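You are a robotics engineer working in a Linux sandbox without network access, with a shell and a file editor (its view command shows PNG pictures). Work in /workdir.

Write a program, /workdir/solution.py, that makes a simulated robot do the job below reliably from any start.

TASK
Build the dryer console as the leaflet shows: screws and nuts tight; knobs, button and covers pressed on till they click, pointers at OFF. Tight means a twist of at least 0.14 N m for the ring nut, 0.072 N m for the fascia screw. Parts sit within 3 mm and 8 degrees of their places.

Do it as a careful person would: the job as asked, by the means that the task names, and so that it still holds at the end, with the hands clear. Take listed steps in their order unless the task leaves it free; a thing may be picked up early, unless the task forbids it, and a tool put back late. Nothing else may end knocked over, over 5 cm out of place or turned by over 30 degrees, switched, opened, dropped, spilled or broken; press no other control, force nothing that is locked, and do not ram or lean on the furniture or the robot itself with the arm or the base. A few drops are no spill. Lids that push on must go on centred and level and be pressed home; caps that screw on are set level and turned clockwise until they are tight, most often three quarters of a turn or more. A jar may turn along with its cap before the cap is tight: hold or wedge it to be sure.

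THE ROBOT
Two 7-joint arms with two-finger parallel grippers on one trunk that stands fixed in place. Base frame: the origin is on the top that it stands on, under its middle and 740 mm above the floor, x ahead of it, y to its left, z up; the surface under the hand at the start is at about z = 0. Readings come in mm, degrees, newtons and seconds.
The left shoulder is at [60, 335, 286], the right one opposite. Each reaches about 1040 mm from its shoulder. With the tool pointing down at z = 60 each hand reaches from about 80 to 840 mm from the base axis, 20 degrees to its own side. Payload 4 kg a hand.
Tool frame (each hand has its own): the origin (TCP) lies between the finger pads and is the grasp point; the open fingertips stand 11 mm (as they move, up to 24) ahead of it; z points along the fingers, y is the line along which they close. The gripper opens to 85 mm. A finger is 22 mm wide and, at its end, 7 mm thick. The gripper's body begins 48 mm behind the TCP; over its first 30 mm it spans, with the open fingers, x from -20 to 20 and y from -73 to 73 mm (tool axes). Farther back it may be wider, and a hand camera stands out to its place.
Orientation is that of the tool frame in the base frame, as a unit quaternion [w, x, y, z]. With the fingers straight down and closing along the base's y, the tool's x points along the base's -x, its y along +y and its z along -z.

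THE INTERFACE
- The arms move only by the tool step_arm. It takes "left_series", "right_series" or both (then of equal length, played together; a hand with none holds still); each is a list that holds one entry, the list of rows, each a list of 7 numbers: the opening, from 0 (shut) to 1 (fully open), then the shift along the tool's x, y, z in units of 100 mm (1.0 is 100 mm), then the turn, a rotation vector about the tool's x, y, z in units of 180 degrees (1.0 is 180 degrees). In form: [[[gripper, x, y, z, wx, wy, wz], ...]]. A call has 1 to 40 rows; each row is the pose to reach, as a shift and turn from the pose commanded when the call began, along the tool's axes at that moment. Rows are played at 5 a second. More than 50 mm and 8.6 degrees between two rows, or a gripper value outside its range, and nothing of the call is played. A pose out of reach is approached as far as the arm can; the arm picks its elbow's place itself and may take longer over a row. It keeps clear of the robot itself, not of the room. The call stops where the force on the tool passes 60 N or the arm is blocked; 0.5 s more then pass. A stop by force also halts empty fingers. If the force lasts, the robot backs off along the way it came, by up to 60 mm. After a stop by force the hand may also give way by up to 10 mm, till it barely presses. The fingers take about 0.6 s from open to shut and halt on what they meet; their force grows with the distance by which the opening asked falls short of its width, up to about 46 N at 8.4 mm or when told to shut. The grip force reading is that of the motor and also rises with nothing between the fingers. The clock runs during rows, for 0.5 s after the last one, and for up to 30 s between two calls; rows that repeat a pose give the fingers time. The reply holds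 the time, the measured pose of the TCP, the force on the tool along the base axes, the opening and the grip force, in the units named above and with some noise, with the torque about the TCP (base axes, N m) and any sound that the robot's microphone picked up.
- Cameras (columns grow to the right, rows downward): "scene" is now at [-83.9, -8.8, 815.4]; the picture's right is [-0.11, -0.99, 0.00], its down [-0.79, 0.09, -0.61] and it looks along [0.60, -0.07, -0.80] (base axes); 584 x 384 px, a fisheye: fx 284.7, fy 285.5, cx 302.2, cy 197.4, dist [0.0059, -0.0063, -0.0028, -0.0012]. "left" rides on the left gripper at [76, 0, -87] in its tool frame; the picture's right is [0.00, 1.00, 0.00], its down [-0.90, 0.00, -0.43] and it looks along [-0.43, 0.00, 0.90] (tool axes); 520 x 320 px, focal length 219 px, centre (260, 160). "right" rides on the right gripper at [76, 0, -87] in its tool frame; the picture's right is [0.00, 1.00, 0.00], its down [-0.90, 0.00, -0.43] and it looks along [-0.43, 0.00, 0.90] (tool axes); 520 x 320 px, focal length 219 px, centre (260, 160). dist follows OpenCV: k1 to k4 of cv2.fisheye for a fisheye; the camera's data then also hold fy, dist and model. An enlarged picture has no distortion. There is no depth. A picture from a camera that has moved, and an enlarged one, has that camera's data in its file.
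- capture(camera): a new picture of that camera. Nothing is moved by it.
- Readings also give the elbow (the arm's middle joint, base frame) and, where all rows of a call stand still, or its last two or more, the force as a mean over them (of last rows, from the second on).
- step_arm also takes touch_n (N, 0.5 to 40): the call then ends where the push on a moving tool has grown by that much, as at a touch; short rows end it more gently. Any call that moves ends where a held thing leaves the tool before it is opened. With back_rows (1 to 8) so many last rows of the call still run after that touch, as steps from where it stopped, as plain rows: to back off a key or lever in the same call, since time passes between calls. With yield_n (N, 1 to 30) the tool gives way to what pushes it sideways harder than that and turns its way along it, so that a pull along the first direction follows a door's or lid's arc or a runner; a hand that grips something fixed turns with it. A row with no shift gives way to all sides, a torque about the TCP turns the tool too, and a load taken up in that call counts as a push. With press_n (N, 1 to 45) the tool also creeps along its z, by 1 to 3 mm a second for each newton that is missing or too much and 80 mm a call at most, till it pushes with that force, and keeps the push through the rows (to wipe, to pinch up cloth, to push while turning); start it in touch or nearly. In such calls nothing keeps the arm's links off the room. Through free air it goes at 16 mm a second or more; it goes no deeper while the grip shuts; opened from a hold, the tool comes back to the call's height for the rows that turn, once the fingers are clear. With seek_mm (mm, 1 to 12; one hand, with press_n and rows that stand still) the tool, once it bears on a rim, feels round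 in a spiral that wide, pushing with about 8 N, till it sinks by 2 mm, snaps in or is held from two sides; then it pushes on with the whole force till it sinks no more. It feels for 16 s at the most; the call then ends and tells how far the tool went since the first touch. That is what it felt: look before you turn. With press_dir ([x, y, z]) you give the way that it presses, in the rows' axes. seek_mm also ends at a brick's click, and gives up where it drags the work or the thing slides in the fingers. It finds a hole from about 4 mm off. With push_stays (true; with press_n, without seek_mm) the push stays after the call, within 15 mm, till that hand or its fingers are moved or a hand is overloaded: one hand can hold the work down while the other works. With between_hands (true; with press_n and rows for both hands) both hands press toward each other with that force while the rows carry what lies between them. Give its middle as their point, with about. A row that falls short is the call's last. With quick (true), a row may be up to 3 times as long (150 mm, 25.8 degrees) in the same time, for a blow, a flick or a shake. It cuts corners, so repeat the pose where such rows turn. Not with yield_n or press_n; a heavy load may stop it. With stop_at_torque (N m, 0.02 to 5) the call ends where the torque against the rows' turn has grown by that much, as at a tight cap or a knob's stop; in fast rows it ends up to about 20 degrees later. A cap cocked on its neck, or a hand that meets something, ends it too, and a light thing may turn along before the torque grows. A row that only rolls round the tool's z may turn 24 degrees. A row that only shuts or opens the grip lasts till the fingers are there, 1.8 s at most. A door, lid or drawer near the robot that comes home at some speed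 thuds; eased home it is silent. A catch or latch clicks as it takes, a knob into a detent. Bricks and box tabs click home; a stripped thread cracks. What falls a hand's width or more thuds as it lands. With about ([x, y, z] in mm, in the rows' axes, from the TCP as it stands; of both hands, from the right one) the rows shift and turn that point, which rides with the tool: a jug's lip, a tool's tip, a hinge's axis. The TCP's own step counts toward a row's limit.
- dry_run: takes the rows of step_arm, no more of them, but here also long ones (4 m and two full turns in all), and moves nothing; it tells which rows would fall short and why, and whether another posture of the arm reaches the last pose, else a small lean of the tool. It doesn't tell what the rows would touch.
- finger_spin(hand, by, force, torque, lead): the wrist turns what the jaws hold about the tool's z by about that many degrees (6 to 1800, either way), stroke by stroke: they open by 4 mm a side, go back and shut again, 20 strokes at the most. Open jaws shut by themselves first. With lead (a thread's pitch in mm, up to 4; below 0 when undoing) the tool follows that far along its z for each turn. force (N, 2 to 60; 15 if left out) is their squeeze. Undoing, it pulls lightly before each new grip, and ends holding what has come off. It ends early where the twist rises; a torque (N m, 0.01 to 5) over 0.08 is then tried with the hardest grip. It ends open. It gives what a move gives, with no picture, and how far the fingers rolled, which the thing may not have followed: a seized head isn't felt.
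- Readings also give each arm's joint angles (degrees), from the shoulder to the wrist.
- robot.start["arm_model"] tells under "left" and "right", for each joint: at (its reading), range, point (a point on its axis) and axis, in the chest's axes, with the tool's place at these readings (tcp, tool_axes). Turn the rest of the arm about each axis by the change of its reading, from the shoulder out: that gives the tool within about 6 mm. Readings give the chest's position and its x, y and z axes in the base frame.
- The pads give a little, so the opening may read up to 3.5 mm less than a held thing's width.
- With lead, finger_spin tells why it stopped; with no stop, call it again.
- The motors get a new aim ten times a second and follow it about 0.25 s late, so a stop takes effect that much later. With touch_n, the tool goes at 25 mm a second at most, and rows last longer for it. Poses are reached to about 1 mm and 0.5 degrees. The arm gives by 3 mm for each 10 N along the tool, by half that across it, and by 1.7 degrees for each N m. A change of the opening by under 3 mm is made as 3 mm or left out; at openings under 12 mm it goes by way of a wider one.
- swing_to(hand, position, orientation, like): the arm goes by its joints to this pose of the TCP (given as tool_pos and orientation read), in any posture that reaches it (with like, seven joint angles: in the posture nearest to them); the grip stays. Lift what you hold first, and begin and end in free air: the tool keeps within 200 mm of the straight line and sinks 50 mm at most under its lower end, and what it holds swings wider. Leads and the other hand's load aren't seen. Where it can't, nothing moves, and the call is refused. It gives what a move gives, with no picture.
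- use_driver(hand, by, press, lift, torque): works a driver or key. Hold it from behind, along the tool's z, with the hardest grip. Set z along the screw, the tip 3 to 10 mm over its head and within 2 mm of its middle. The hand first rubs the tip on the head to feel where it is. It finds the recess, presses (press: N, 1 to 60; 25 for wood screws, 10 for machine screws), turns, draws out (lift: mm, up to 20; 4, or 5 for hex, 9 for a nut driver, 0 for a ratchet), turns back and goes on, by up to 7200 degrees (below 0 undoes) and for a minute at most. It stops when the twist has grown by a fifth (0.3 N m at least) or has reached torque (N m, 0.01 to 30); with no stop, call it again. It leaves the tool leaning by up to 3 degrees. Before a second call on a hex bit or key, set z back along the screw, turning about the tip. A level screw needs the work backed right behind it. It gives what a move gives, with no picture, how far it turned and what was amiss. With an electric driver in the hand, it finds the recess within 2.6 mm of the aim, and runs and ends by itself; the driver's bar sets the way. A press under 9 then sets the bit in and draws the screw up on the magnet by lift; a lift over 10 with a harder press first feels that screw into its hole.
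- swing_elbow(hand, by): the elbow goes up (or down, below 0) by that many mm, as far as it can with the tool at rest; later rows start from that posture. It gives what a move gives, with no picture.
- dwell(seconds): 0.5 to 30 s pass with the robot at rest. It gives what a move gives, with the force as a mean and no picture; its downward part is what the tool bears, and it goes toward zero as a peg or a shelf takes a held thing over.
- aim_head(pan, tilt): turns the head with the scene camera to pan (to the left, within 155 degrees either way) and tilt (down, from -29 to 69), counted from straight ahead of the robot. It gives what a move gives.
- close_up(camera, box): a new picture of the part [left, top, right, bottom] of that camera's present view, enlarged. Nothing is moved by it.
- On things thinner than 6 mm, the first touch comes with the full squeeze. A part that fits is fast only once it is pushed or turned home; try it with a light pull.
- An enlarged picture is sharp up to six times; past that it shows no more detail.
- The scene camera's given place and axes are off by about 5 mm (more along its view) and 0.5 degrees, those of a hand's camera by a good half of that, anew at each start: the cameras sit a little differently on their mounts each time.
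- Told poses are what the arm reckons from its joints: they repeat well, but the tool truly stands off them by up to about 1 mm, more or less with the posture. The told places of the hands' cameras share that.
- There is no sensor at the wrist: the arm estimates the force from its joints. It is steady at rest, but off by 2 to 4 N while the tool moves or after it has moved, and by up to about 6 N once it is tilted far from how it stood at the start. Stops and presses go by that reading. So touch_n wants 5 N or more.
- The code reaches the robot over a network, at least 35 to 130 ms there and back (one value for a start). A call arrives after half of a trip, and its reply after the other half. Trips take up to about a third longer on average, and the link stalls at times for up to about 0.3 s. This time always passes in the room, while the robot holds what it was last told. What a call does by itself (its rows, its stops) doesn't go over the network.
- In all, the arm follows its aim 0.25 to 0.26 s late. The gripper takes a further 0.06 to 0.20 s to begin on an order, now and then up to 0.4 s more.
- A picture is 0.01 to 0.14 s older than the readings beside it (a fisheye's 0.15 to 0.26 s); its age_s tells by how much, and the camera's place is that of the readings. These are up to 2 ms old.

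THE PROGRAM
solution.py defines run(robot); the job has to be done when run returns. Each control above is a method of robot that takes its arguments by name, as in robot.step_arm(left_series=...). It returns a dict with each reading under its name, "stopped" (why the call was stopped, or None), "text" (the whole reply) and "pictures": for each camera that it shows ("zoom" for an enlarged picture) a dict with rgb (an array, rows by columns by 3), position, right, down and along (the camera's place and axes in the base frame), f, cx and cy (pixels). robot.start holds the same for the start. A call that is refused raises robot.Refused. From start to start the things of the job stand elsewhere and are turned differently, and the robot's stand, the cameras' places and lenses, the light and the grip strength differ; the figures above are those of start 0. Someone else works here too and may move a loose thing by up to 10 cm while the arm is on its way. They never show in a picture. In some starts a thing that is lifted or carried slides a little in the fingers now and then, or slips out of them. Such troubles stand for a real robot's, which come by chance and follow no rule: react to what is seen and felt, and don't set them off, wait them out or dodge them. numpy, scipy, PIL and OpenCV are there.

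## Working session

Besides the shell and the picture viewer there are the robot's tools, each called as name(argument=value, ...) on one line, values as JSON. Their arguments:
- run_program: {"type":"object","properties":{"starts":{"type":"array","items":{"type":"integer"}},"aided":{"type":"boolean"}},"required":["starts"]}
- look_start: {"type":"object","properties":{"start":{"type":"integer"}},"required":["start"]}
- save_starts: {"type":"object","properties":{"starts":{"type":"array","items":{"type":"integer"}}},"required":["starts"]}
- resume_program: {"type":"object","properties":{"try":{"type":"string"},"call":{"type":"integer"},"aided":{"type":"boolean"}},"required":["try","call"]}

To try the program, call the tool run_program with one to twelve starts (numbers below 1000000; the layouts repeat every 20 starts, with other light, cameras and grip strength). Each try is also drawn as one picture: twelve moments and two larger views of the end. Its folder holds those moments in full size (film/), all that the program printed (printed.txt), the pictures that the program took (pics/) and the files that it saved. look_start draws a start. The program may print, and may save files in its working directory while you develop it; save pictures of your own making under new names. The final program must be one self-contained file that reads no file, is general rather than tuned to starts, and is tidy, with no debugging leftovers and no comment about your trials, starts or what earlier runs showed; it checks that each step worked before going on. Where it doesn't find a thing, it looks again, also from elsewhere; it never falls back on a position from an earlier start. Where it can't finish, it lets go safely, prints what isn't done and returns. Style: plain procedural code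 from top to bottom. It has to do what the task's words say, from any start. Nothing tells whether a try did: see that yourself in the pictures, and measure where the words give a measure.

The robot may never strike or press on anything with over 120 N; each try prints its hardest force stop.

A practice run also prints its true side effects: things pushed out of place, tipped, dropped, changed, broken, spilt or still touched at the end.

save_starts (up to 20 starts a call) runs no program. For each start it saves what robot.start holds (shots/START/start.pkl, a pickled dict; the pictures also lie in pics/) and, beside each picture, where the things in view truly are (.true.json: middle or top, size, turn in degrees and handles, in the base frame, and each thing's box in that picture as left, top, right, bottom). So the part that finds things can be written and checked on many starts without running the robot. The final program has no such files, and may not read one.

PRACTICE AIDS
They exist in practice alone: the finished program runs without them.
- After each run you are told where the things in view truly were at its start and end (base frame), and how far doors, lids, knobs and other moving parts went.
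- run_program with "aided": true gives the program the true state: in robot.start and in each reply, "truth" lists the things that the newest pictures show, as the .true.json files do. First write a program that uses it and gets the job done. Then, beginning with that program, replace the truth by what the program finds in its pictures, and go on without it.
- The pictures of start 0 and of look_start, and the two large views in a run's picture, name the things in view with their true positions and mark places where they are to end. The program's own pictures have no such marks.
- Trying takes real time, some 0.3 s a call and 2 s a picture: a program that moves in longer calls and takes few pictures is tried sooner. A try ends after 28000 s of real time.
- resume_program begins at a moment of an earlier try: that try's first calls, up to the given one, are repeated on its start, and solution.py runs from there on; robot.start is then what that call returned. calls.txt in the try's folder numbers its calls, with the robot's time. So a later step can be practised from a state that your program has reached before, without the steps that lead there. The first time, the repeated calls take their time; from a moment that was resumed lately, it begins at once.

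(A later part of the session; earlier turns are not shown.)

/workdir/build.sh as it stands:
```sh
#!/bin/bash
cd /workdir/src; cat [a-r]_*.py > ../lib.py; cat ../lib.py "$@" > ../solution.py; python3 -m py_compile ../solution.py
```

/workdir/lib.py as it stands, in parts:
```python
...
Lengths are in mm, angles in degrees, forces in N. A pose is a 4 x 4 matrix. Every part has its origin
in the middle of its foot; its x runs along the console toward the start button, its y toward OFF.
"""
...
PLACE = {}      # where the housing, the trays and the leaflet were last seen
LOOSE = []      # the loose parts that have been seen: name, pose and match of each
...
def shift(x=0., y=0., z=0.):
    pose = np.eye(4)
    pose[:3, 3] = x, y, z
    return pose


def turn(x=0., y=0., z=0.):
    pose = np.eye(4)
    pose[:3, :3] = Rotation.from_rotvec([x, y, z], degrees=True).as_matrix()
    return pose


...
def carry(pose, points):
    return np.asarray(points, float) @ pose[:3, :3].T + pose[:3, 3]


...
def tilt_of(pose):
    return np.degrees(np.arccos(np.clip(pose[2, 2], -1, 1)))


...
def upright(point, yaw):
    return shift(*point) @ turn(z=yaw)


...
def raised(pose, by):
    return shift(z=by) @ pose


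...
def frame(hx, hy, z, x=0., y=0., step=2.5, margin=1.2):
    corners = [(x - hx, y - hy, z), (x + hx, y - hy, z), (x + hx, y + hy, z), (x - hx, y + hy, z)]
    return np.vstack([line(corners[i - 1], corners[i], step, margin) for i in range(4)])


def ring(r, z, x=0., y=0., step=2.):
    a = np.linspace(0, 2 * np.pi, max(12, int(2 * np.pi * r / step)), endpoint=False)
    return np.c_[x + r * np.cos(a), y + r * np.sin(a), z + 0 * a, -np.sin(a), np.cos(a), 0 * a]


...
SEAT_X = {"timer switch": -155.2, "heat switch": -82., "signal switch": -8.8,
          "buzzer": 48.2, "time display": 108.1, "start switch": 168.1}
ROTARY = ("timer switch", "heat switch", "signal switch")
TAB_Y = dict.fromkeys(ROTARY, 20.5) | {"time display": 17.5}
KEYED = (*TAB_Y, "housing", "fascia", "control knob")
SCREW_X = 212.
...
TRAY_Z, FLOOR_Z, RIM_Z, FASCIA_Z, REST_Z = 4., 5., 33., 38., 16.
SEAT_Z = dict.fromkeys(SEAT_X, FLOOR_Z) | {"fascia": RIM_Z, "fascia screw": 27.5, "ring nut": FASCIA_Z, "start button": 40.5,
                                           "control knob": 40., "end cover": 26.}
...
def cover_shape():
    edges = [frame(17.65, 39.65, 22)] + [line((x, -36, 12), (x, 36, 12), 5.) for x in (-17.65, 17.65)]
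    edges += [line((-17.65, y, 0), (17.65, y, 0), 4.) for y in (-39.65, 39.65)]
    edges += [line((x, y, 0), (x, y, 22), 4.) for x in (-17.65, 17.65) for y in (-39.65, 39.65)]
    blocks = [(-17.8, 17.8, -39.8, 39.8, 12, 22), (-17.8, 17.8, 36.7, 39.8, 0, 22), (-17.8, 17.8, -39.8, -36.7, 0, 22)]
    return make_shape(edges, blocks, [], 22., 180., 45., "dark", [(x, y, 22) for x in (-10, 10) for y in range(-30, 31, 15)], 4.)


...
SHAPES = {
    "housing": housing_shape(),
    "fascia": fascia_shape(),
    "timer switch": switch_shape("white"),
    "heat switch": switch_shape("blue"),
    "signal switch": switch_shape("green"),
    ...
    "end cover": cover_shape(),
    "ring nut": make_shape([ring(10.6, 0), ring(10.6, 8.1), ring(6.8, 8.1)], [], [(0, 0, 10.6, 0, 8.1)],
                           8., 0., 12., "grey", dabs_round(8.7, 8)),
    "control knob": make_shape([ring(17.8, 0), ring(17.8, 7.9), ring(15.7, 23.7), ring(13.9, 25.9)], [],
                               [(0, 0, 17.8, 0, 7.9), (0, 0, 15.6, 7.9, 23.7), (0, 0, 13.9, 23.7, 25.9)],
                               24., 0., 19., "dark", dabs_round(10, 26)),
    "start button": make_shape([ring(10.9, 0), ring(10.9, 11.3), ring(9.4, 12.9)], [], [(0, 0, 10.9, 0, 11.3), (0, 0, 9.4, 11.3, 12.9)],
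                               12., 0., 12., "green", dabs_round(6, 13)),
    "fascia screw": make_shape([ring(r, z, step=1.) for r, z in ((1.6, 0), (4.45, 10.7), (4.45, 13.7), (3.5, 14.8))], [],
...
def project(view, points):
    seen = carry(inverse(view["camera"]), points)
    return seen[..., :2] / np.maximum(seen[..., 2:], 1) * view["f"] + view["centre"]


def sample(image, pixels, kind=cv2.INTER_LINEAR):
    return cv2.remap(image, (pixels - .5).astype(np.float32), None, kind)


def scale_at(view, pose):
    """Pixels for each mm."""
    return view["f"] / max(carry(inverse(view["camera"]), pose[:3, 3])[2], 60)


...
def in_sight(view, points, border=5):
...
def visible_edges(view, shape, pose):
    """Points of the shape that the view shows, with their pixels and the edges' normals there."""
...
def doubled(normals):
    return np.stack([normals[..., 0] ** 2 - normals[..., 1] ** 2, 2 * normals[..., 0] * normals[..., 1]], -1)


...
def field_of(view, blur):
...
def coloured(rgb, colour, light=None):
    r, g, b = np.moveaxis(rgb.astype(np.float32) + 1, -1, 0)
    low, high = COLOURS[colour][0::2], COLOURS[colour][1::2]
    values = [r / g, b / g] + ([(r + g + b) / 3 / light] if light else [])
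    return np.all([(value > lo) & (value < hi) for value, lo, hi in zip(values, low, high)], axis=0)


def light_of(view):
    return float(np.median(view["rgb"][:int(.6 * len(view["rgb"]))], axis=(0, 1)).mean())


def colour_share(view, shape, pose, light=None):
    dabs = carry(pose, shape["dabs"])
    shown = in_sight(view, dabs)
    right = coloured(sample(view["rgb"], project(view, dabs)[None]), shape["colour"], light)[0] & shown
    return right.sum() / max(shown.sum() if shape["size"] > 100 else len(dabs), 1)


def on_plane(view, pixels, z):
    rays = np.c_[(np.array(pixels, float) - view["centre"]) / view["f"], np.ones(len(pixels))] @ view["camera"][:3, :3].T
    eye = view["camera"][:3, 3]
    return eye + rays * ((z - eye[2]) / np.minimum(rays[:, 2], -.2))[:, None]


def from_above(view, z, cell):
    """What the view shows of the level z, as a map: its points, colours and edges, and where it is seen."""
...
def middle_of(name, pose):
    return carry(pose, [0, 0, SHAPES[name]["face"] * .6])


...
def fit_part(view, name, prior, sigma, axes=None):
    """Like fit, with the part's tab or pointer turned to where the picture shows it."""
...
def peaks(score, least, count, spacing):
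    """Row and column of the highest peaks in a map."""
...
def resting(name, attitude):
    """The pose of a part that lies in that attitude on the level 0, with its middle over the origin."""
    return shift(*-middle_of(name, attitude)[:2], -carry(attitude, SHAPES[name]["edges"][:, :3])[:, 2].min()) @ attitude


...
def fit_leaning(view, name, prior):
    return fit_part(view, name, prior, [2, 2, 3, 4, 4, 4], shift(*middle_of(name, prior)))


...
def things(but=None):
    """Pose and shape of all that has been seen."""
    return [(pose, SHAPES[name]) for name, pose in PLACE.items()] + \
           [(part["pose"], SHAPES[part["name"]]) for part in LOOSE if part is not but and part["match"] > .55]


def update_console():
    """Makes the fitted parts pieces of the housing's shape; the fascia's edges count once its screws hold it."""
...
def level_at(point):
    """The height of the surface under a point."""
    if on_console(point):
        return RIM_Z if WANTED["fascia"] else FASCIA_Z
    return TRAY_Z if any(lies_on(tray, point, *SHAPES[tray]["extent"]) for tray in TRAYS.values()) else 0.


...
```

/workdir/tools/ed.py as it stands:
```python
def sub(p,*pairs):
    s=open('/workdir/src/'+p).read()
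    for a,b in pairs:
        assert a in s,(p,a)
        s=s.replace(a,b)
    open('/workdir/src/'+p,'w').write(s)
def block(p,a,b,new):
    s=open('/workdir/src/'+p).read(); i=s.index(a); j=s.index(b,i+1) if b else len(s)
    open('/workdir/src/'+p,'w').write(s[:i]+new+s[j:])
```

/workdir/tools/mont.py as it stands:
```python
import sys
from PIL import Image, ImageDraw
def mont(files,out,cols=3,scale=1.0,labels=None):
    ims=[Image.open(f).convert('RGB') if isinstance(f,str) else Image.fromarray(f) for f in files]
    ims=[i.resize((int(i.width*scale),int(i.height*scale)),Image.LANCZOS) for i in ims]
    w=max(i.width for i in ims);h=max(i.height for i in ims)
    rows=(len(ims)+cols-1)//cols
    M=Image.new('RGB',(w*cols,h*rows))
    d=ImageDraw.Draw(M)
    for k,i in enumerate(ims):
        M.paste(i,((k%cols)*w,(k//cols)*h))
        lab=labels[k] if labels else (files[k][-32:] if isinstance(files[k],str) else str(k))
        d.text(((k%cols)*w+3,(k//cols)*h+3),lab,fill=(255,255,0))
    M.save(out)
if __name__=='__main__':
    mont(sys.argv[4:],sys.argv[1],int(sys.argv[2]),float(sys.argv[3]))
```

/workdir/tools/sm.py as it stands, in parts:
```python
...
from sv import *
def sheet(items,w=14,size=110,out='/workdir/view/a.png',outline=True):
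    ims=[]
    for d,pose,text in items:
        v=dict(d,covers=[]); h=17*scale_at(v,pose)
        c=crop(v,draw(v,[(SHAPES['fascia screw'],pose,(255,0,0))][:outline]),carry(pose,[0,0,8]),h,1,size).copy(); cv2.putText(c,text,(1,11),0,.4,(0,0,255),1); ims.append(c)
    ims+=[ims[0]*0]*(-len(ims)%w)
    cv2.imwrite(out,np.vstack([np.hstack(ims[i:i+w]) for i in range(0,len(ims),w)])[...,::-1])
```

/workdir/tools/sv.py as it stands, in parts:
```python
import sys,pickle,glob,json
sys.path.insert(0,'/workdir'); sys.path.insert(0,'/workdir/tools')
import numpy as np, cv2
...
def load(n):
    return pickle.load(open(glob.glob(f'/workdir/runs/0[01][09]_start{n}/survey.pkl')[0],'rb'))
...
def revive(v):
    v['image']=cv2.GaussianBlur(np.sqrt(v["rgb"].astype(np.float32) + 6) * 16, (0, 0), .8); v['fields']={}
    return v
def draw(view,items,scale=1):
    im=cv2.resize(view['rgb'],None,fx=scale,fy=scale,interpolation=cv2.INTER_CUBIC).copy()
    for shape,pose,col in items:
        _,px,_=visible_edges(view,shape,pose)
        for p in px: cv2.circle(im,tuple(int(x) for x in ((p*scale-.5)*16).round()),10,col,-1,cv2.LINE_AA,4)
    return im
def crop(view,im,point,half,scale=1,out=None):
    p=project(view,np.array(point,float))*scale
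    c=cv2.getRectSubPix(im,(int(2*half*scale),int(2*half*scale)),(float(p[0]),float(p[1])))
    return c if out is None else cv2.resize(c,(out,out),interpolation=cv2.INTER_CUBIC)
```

```bash
cd /workdir && cat > /tmp/b1.py <<'E'
import sys; sys.path.insert(0,'/workdir/tools')
from sv import *
np.set_printoptions(precision=0,suppress=True,linewidth=170)
D=[]
for n in (1,2,5,7,9,14):
    seen=[]
    for d in pickle.load(open(f'runs/035_start{n}/drops.pkl','rb')):
        tr=d['truth']; tr=tr if isinstance(tr,list) else tr['things']
        c=[t for t in tr if t['name'].endswith(d['name']) and not any(np.linalg.norm(np.array(t['centre'])-s)<2 for s in seen) and not any(p['name']==d['name'] and np.linalg.norm(p['pose'][:2,3]-t['centre'][:2])<5 for p in d['LOOSE'])]
        if not c: print(n,d['name'],'none'); continue
        t=min(c,key=lambda t:np.linalg.norm(np.array(t['centre'][:2])-d['point'][:2])); d['t']=t; d['n']=n; seen.append(np.array(t['centre']))
        D.append(d)
pickle.dump(D,open('/tmp/drops.pkl','wb')); print(len(D),D[0]['t'])
ims=[]
for i,d in enumerate(D):
    v=d['view']; im=crop(v,v['rgb'],d['t']['centre'],50 if d['name']!='fascia' else 280,1,140)
    cv2.putText(im,str(i),(2,14),0,.5,(255,255,0),2); ims.append(im)
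while len(ims)%11: ims.append(ims[0]*0)
cv2.imwrite('view/a.png',np.vstack([np.hstack(ims[i:i+11]) for i in range(0,len(ims),11)])[...,::-1])
print([round(np.linalg.norm(np.array(d['t']['centre'][:2])-d['point'][:2])) for d in D])
E
python3 /tmp/b1.py
```

```text
1 end cover none
2 end cover none
7 end cover none
14 end cover none
68 {'name': 'timer switch', 'centre': [537.0, -407.0, 33.0], 'size': [34.0, 40.0, 56.0], 'yaw': 93.0, 'tilt': 26, 'foot_top_z': [0.0, 65.0]}
[98, 81, 6, 68, 108, 47, 110, 102, 128, 169, 130, 8, 80, 15, 8, 115, 108, 104, 114, 78, 102, 85, 119, 113, 5, 51, 112, 105, 151, 43, 95, 111, 117, 100, 181, 13, 107, 87, 107, 100, 115, 58, 126, 89, 69, 127, 71, 50, 86, 117, 115, 23, 100, 102, 91, 32, 113, 106, 131, 17, 51, 128, 89, 34, 96, 153, 129, 11]
```

View /workdir/view/a.png

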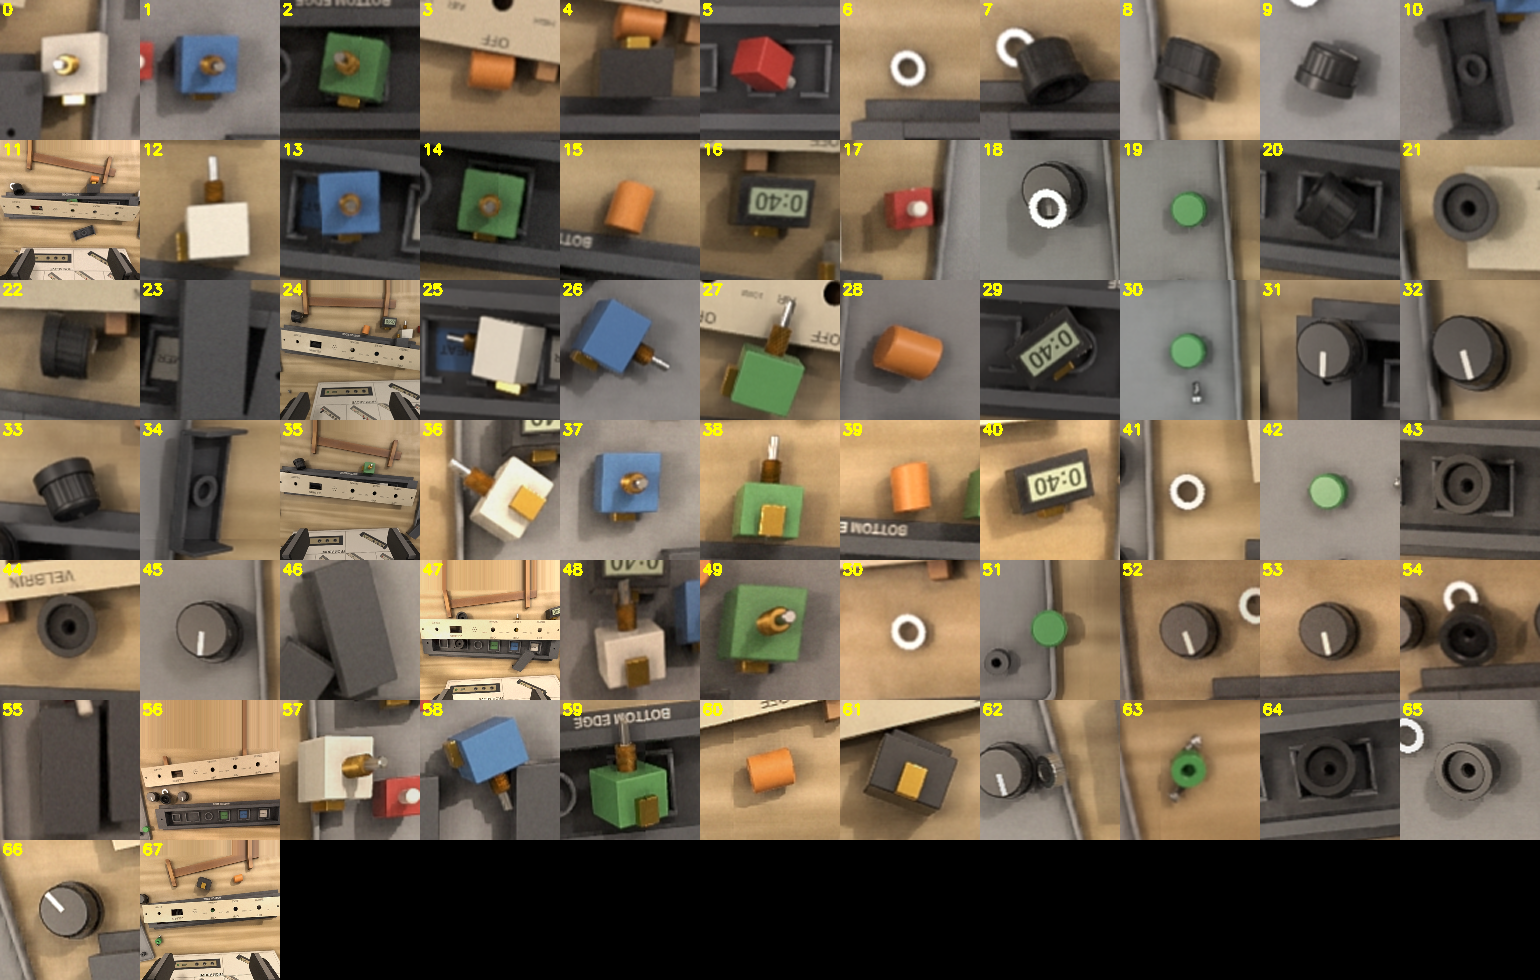

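```bash
cd /workdir && cat > /tmp/b2.py <<'E'
import sys; sys.path.insert(0,'/workdir/tools')
from sv import *
D=pickle.load(open('/tmp/drops.pkl','rb'))
ims=[]; miss=[]
for i,d in enumerate(D):
    if d['name']=='fascia': continue
    c=np.array(d['t']['centre']); g=on_plane(d['view'],project(d['view'],[c]),0)[0]
    ds=[np.linalg.norm(b-g) for b,_ in d['closes']]
    k=int(np.argmin(ds)) if ds else -1
    miss.append(f"{i}:{k}/{len(ds)}:{ds[k]:.0f}" if ds else f"{i}:none")
    if i in (10,34,21,65,63,9,61,4,43): ims.append(d['closes'][k][1]['rgb'])
print(' '.join(miss))
cv2.imwrite('view/a.png',np.vstack([np.hstack(ims[i:i+3]) for i in range(0,9,3)])[...,::-1])
E
python3 /tmp/b2.py
```

```text
0:4/6:6 1:1/2:8 2:0/2:12 3:5/6:78 4:0/6:7 5:0/1:5 6:2/6:106 7:0/6:7 8:0/6:3 9:1/6:13 10:1/6:26 12:0/6:13 13:0/1:15 14:0/1:12 15:0/6:2 16:5/6:63 17:0/1:6 18:5/6:85 19:0/6:1 20:5/6:102 21:2/6:137 22:0/6:5 23:5/6:59 25:0/6:9 26:0/2:15 27:0/2:18 28:0/6:4 29:5/6:159 30:0/6:2 31:2/6:16 32:0/6:3 33:3/6:4 34:3/6:26 36:4/6:10 37:1/2:10 38:1/3:8 39:1/6:215 40:1/6:88 41:1/6:113 42:0/6:2 43:2/6:114 44:0/6:4 45:1/6:11 46:4/6:25 48:0/2:12 49:1/2:12 50:3/6:135 51:1/4:9 52:0/6:4 53:0/6:4 54:0/6:61 55:4/6:62 57:1/5:11 58:0/2:13 59:0/3:18 60:5/6:158 61:4/6:10 62:5/6:280 63:0/6:1 64:2/6:100 65:1/6:18 66:2/6:2
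```

View /workdir/view/a.png

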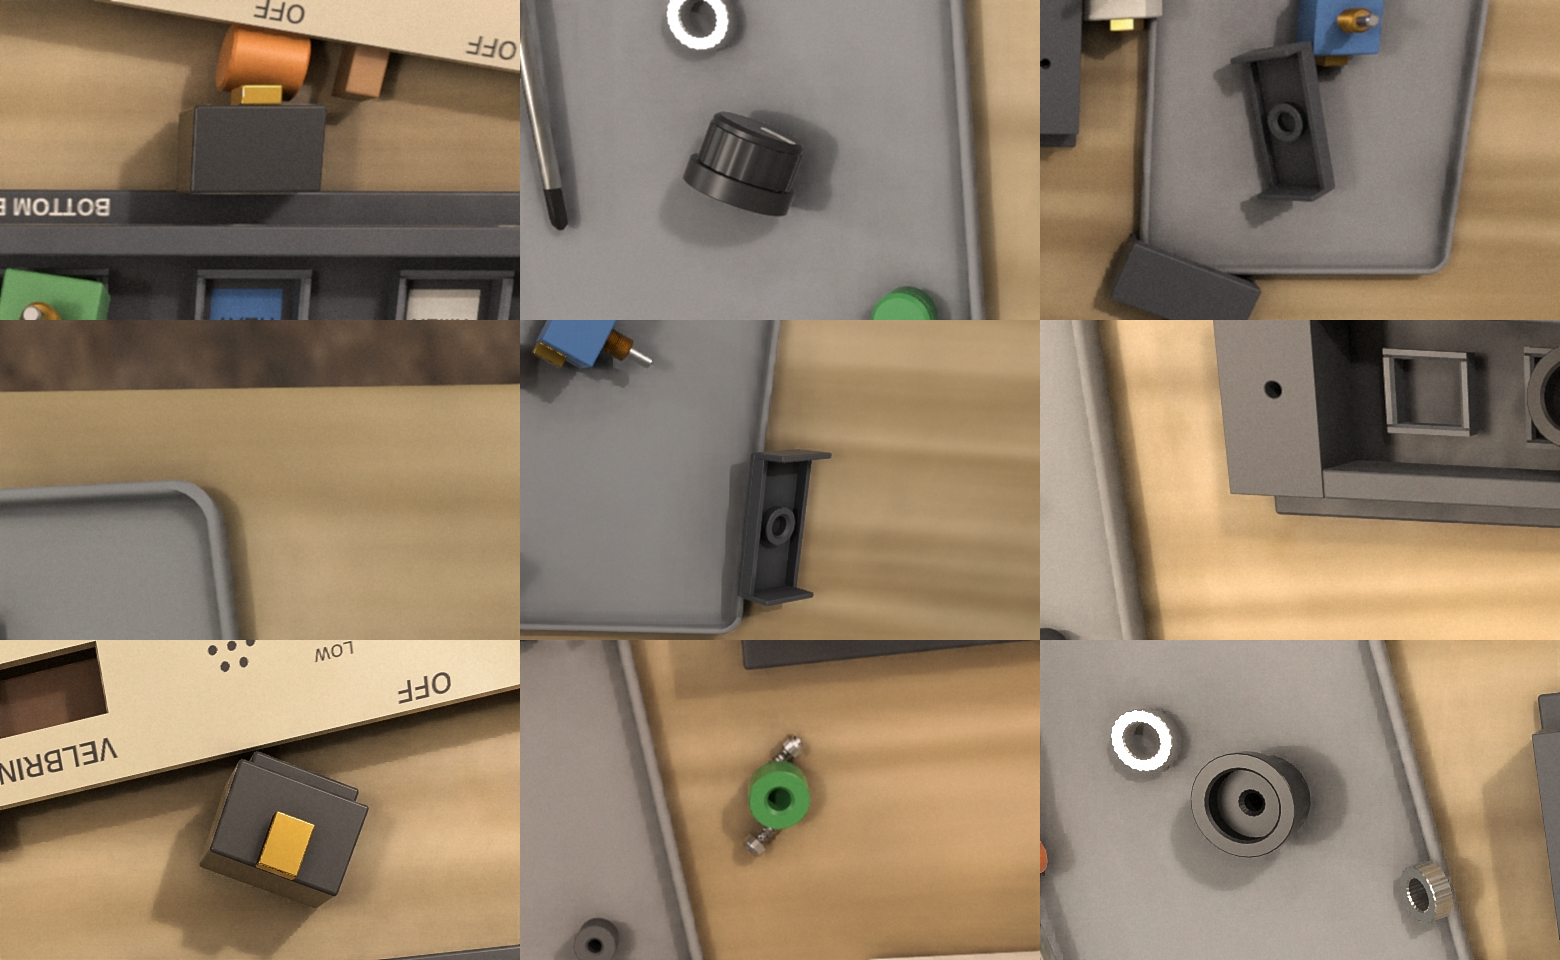

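```bash
cd /workdir && cat > /tmp/b3.py <<'E'
import sys; sys.path.insert(0,'/workdir/tools')
from sv import *
D=pickle.load(open('/tmp/drops.pkl','rb'))
def specks2(view, cell, colour, count, k, far, z=0.):
    points, rgb, _, seen = from_above(view, z, cell)
    ground = cv2.medianBlur(rgb, 21)
    mask = seen & coloured(rgb, colour, light_of(view))
    contrast = np.linalg.norm(np.sqrt(rgb.astype(np.float32)) - np.sqrt(ground.astype(np.float32)), axis=2)
    contrast = cv2.GaussianBlur(np.minimum(contrast,CAP) * mask, (0, 0), 2.5)
    steps = ring(13, 0, step=3.)[:13, :2].round().astype(int)
    lines = [np.minimum(np.roll(contrast, step, (0, 1)), np.roll(contrast, -step, (0, 1))) for step in steps]
    w=1/(1+(np.linalg.norm(points[...,:2]-view['tool'][:2,3]-[40,0],axis=2)/far)**2)
    return [points[peak] for peak in peaks((contrast - k * np.max(lines, axis=0))*w, .1, count, 6)]
for d in D: revive(d['view'])
for div,k,far,CAP in ((7,1.3,1e4,99),(7,1.3,200,99),(7,.7,200,99),(7,.7,200,3),(6,.7,200,3),(8,.7,200,3),(7,1,200,3),(7,.7,200,2)):
    out=[]
    for i,d in enumerate(D):
        if d['name']=='fascia' or i in (20,43,64,23,31): continue
        PLACE.clear(); PLACE.update(d['PLACE']); LOOSE[:]=d['LOOSE']; shape=SHAPES[d['name']]
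        c=np.array(d['t']['centre']); g=on_plane(d['view'],project(d['view'],[c]),0)[0]
        others=[(p,o) for p,o in things() if o is not SHAPES['housing']]
        bs=specks2(d['view']|dict(covers=d['view']['covers']+others),min(shape['size'],35)/div,shape['colour'],12,k,far)
        ok=[j for j,b in enumerate(bs) if np.linalg.norm(b-g)<20]
        out.append((i,ok[0] if ok else 99))
    print(div,k,far,CAP,sum(r==0 for _,r in out),sum(r<12 for _,r in out),len(out),[o for o in out if o[1]>3])
E
python3 /tmp/b3.py
```

```text
7 1.3 10000.0 99 23 49 57 [(4, 9), (16, 6), (18, 99), (19, 6), (29, 99), (30, 8), (33, 8), (39, 6), (40, 4), (41, 7), (46, 99), (50, 5), (51, 99), (52, 4), (53, 6), (55, 99), (60, 99), (61, 6), (62, 99), (66, 99)]
7 1.3 200 99 32 53 57 [(4, 4), (18, 99), (29, 99), (30, 6), (46, 9), (55, 99), (62, 99), (66, 5)]
7 0.7 200 99 27 51 57 [(4, 99), (16, 5), (18, 99), (29, 99), (30, 6), (33, 4), (46, 99), (55, 99), (61, 4), (62, 99), (66, 10)]
7 0.7 200 3 33 50 57 [(4, 10), (9, 4), (16, 8), (18, 99), (29, 99), (32, 6), (40, 7), (46, 99), (55, 99), (62, 99), (65, 99), (66, 99)]
6 0.7 200 3 33 53 57 [(4, 9), (16, 11), (18, 5), (21, 5), (29, 99), (34, 5), (40, 5), (55, 99), (61, 4), (62, 99), (65, 7), (66, 99)]
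8 0.7 200 3 30 50 57 [(4, 99), (8, 4), (9, 11), (10, 5), (16, 10), (18, 7), (21, 4), (29, 99), (32, 5), (34, 8), (40, 6), (46, 99), (52, 4), (55, 99), (61, 5), (62, 99), (65, 99), (66, 99)]
7 1 200 3 32 53 57 [(4, 7), (16, 5), (18, 99), (29, 99), (46, 4), (55, 99), (62, 99), (65, 8), (66, 6)]
7 0.7 200 2 34 50 57 [(4, 5), (9, 5), (16, 9), (18, 99), (29, 99), (32, 4), (40, 8), (46, 99), (55, 99), (61, 4), (62, 99), (65, 99), (66, 99)]
```

```bash
cd /workdir && python3 - <<'E'
import sys; sys.path.insert(0,'/workdir/tools')
from ed import *
sub('b_shapes.py',
("[ring(10.6, 0), ring(10.6, 8.1), ring(6.8, 8.1)]","[ring(r, z) for r in (10.6, 6.8) for z in (0, 8.1)]"),
("[ring(17.8, 0), ring(17.8, 7.9),","[ring(12.7, 0), ring(17.8, 0), ring(17.8, 7.9),"),
('''[ring(10.9, 0), ring(10.9, 11.3), ring(9.4, 12.9)], [], [(0, 0, 10.9, 0, 11.3), (0, 0, 9.4, 11.3, 12.9)],
                               12.,''','''[ring(4.6, 0), ring(10.9, 0), ring(10.9, 11.3), ring(9.4, 12.9)], [],
                               [(0, 0, 10.9, 0, 11.3), (0, 0, 9.4, 11.3, 12.9)], 12.,'''),
("edges = [frame(17.65, 39.65, 22)] + [","edges = [frame(17.65, 39.65, 22), ring(8, 12), ring(4.8, 12)] + ["),
)
E
./build.sh; cat > /tmp/b4.py <<'E'
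import sys,time; sys.path.insert(0,'/workdir/tools')
from sv import *
import lib
np.set_printoptions(precision=0,suppress=True,linewidth=170)
D=pickle.load(open('/tmp/drops.pkl','rb'))
exec(open('/tmp/ft.py').read())
MID={'buzzer':13,'time display':16.5,'start switch':21.5,'ring nut':4,'control knob':13,'start button':6.5,'end cover':11}
rng=np.random.default_rng(0); ims=[]; good=0; n=0
for i,d in enumerate(D):
    if d['name']=='fascia' or i%2!=int(sys.argv[1]): continue
    PLACE.clear(); PLACE.update(d['PLACE']); LOOSE[:]=d['LOOSE']; name=d['name']; shape=SHAPES[name]; update_console()
    c=np.array(d['t']['centre']); vs=[v for _,v in d['closes'] if in_sight(v,c[None],60)[0]]
    if not vs: continue
    v=revive(dict(vs[0])); eye=v['camera'][:3,3]
    point=on_plane(v,project(v,[c]),0)[0]+np.r_[rng.normal(0,5,2),0]
    level=level_at(point + (eye - point) * RIM_Z / eye[2])
    v['covers']=v['covers']+things()
    t=time.time(); pose,q=fit_tumbled(v,name,point,{RIM_Z: (FLOOR_Z+4, RIM_Z-4)}.get(level, [level+2]))
    e=carry(pose,[0,0,MID.get(name,28)])-c; dt=tilt_of(pose)-d['t'].get('tilt',0)
    if name=='ring nut': dt=min(dt,180-tilt_of(pose)-d['t'].get('tilt',0),key=abs)
    ok=np.linalg.norm(e[:2])<7 and abs(e[2])<8 and abs(dt)<9; good+=ok; n+=1
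    col=colour_share(v,shape|dict(dabs=shape['dabs']*[.8,.8,.7]),pose)
    print(f"{i}:{q:.2f}/{col:.1f}" if ok else f"\nBAD {i} {name} q={q:.2f} col {col:.1f} e={e} tilt {tilt_of(pose):.0f}/{d['t'].get('tilt',0)} {time.time()-t:.0f}s\n",end=' ',flush=True)
    if not ok or q<.5:
        im=crop(v,draw(v,[(shape,pose,(255,0,0))]),c,90,1,250); cv2.putText(im,str(i),(2,14),0,.5,(255,255,0),2); cv2.imwrite(f'/tmp/bad{i:02d}.png',im[...,::-1])
print('\n',good,n)
E
cat > /tmp/ft.py <<'E'
def evidence(view, shape, pose, blur, offsets=np.zeros((1, 2))):
    """How much more of a shape's outline the picture bears out than chance would, at each of the offsets in pixels."""
    _, pixels, normals = visible_edges(view, shape, pose)
    if len(pixels) < 15:
        return np.zeros(len(offsets))
    scale = scale_at(view, pose)
    distinct = np.unique((pixels / (2.5 * scale)).round() @ [1, 1000], return_index=True)[1]
    field = sample(field_of(view, float(max(1., np.round(blur * scale)))), pixels[distinct] + offsets[:, None])
    return (np.clip((field * doubled(normals[distinct])).sum(2), 0, 1) - .3).sum(1)


def fit_tumbled(view, name, point, levels):
    """The pose and match of a part that leans or lies anyhow on one of the levels, about in line with a point."""
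    shape, guesses, period = SHAPES[name], [], int(SHAPES[name]["period"]) or 1
    steps = np.array(list(product(range(-20, 21, 2), range(-20, 21, 2), [0])))
    for level, tilt, spin in product(levels, range(0, 181, 15), range(0, period, 45)):
        rest = raised(resting(name, turn(y=tilt) @ turn(z=spin)), level)
        middle = on_plane(view, project(view, [point]), middle_of(name, rest)[2])[0]
        offsets = project(view, middle + steps) - project(view, middle)
        for yaw in range(0, 360 if tilt % 180 else min(period, 45), 10):
            pose = upright([*middle[:2], 0], yaw) @ rest
            score = evidence(view, shape, pose, 1.3, offsets)
            guesses.append((shift(*steps[score.argmax()]) @ pose, score.max()))
    results = [fit_leaning(view, name, pose) for pose, _ in sorted(guesses, key=match_of)[-12:]]
    return max(results, key=lambda result: evidence(view, shape, result[0], .5))
E
cat > /tmp/b4.sh <<'E'
cd /workdir; rm -f /tmp/bad*.png; export OMP_NUM_THREADS=1 OPENBLAS_NUM_THREADS=1; (python3 /tmp/b4.py 0 > /tmp/o0 2>&1 & python3 /tmp/b4.py 1 > /tmp/o1 2>&1; wait); cat /tmp/o0 /tmp/o1 | grep -v '^ *$'; python3 tools/mont.py view/a.png 6 1 /tmp/bad*.png
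E
time bash /tmp/b4.sh
```

```text
0:0.79/0.9 2:0.71/0.8 
BAD 4 time display q=0.49 col 0.9 e=[ 2. -6. 13.] tilt 77/180 5s
 8:0.58/1.0 
BAD 10 end cover q=0.50 col 1.0 e=[ 0. -2.  8.] tilt 150/127 5s
 12:0.62/1.0 
BAD 14 signal switch q=0.66 col 1.0 e=[ 4. -1. 11.] tilt 1/0 6s
 22:0.51/1.0 26:0.66/1.0 28:0.66/1.0 30:0.85/1.0 32:0.84/1.0 34:0.58/1.0 36:0.49/1.0 38:0.63/0.8 42:0.87/1.0 44:0.85/1.0 46:0.81/1.0 48:0.56/1.0 52:0.77/1.0 54:0.62/1.0 58:0.69/1.0 66:0.79/1.0 
 20 23
1:0.67/0.8 3:0.69/1.0 
BAD 5 start switch q=0.50 col 1.0 e=[ 3. 10.  9.] tilt 150/126 4s
 7:0.61/1.0 9:0.55/1.0 
BAD 13 heat switch q=0.72 col 1.0 e=[4. 0. 9.] tilt 0/0 7s
BAD 15 buzzer q=0.61 col 1.0 e=[1. 1. 5.] tilt 102/90 1s
 17:0.78/0.8 19:0.86/1.0 23:0.77/1.0 25:0.66/1.0 27:0.46/1.0 31:0.83/1.0 33:0.67/1.0 37:0.76/0.8 45:0.83/1.0 49:0.75/0.8 51:0.89/1.0 53:0.81/1.0 55:0.71/0.4 57:0.65/0.8 
BAD 59 signal switch q=0.39 col 0.8 e=[-18. -10.  25.] tilt 22/76 6s
 61:0.85/0.8 63:0.75/1.0 65:0.79/1.0 
 21 25
real	1m22.404s
user	2m32.885s
sys	0m2.091s
```

View /workdir/view/a.png

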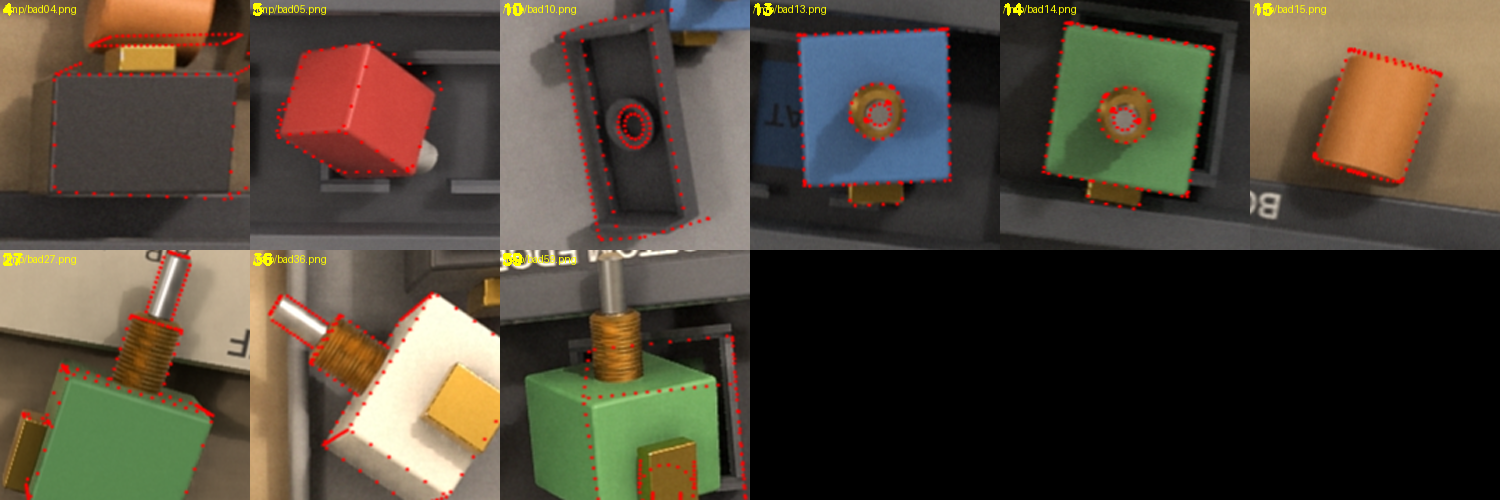

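```bash
cd /workdir && python3 - <<'E'
s=open('/tmp/ft.py').read()
i=s.index("        for yaw in range(0, 360 if")
s=s[:i]+'''        poses = [upright([*middle[:2], 0], yaw) @ rest for yaw in range(0, 360 if tilt % 180 else min(period, 45), 10)]
        scores = np.array([evidence(view, shape, pose, 1.3, offsets) for pose in poses])
        guesses.append((shift(*steps[scores.max(0).argmax()]) @ poses[scores.max(1).argmax()], scores.max()))
    results = sorted(guesses, key=match_of)
    for count in (16, 6, 2):
        results = [fit_leaning(view, name, pose) for pose, _ in results[-count:]]
        results.sort(key=lambda result: evidence(view, shape, result[0], .5))
    return results[-1]


def fit_leaning(view, name, prior):
    return fit_part(view, name, prior, [2, 2, 3.4, 5, 5, 4], shift(*middle_of(name, prior)))
'''
open('/tmp/ft.py','w').write(s)
s=open('/tmp/b4.py').read().replace("(FLOOR_Z+4, RIM_Z-4)","(7,15,30)")
open('/tmp/b4.py','w').write(s)
s=s[:s.index("    c=np.array(d['t']")]+'''    tr=d['truth']; tr=tr if isinstance(tr,list) else tr['things']
    for b,v in d['closes'][:4]:
        if any(t['name'].endswith(name) and np.linalg.norm(np.array(t['centre'][:2])-b[:2])<70 for t in tr): continue
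        v=revive(dict(v)); eye=v['camera'][:3,3]; v['covers']=v['covers']+things(); level=level_at(b + (eye - b) * RIM_Z / eye[2])
        pose,q=fit_tumbled(v,name,b,{RIM_Z: (7,15,30)}.get(level, [level+2]))
        col=colour_share(v,shape|dict(dabs=shape['dabs']*[.8,.8,.7]),pose); n+=1
        if q>.47 and col>.4:
            print(f"{i} {name[:6]} q{q:.2f} c{col:.1f} e{evidence(v,shape,pose,.5)[0]/shape['size']:.1f};",end=' ',flush=True)
            im=crop(v,draw(v,[(shape,pose,(255,0,0))]),middle_of(name,pose),90,1,180); cv2.putText(im,f'{q:.2f}',(2,174),0,.5,(255,255,0),2); cv2.imwrite(f'/tmp/bad{i:02d}_{n}.png',im[...,::-1])
print('\\n',n)
'''
open('/tmp/b5.py','w').write(s)
E
sed -i 's#{q:.2f}/{col:.1f}#{q:.2f}/{evidence(v,shape,pose,.5)[0]/shape["size"]:.1f}#' /tmp/b4.py; sed -i "s/shape\[\"size\"\]/shape['size']/" /tmp/b4.py; bash /tmp/b4.sh; sed 's/b4.py/b5.py/g; s/a.png 6/a.png 8/' /tmp/b4.sh > /tmp/b5.sh; timeout 400 bash /tmp/b5.sh
```

```text
0:0.76/1.3 2:0.71/1.6 4:0.71/0.8 8:0.59/1.2 
BAD 10 end cover q=0.59 col 1.0 e=[ 1. -9.  3.] tilt 66/127 5s
 12:0.62/1.5 
BAD 14 signal switch q=0.67 col 1.0 e=[ 4. -1. 10.] tilt 0/0 9s
 22:0.52/2.0 26:0.68/1.1 28:0.73/2.3 30:0.85/2.2 32:0.85/3.7 34:0.58/0.8 36:0.53/1.4 38:0.65/1.1 42:0.87/2.5 
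BAD 44 control knob q=0.92 col 1.0 e=[1. 1. 4.] tilt 171/180 2s
 46:0.82/1.3 48:0.60/1.1 52:0.77/2.3 54:0.61/1.7 58:0.70/1.3 66:0.79/2.6 
 20 23
1:0.69/1.5 3:0.65/1.2 
BAD 5 start switch q=0.50 col 1.0 e=[ 3. 10.  9.] tilt 150/126 6s
 7:0.61/2.1 9:0.56/1.5 
BAD 13 heat switch q=0.74 col 1.0 e=[4. 0. 8.] tilt 0/0 9s
BAD 15 buzzer q=0.62 col 1.0 e=[1. 1. 5.] tilt 101/90 2s
 17:0.80/1.5 
BAD 19 start button q=0.85 col 1.0 e=[-0.  1.  0.] tilt 10/0 2s
 23:0.77/1.0 25:0.66/1.4 27:0.56/0.9 31:0.82/3.3 33:0.68/2.4 37:0.76/1.7 45:0.83/2.8 49:0.78/2.3 51:0.89/2.2 53:0.78/2.3 55:0.71/0.9 57:0.69/1.5 59:0.60/1.2 
BAD 61 time display q=0.83 col 0.8 e=[-4. -0. -5.] tilt 179/90 5s
 63:0.75/1.7 65:0.79/2.7 
 20 25
```

```bash
cd /workdir && sleep 100; pkill -f b5.py; cat /tmp/o0 /tmp/o1; python3 tools/mont.py view/a.png 8 1 /tmp/bad*.png
```

```text
6 ring n q0.59 c1.0 e1.1; 10 end co q0.61 c1.0 e0.7; 10 end co q0.51 c0.8 e0.8; 16 time d q0.47 c0.6 e0.5; 18 ring n q0.47 c1.0 e0.8; 34 end co q0.73 c1.0 e1.1; 34 end co q0.63 c1.0 e0.8; 46 end co q0.68 c1.0 e1.0; 46 end co q0.53 c0.7 e0.2; 1 heat s q0.60 c0.5 e0.9; 23 end co q0.73 c1.0 e1.1; 23 end co q0.48 c1.0 e0.6; 29 time d q0.69 c1.0 e0.9; 29 time d q0.49 c0.8 e1.1; 29 time d q0.50 c1.0 e0.9; 37 heat s q0.59 c0.8 e0.8; 39 buzzer q0.51 c0.9 e0.7; 55 end co q0.76 c0.6 e1.0; 57 timer  q0.48 c1.0 e0.9; 61 time d q0.51 c0.9 e1.1; 61 time d q0.80 c1.0 e0.9; 61 time d q0.73 c1.0 e0.9; 61 time d q0.51 c0.5 e1.0; 
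 76
```

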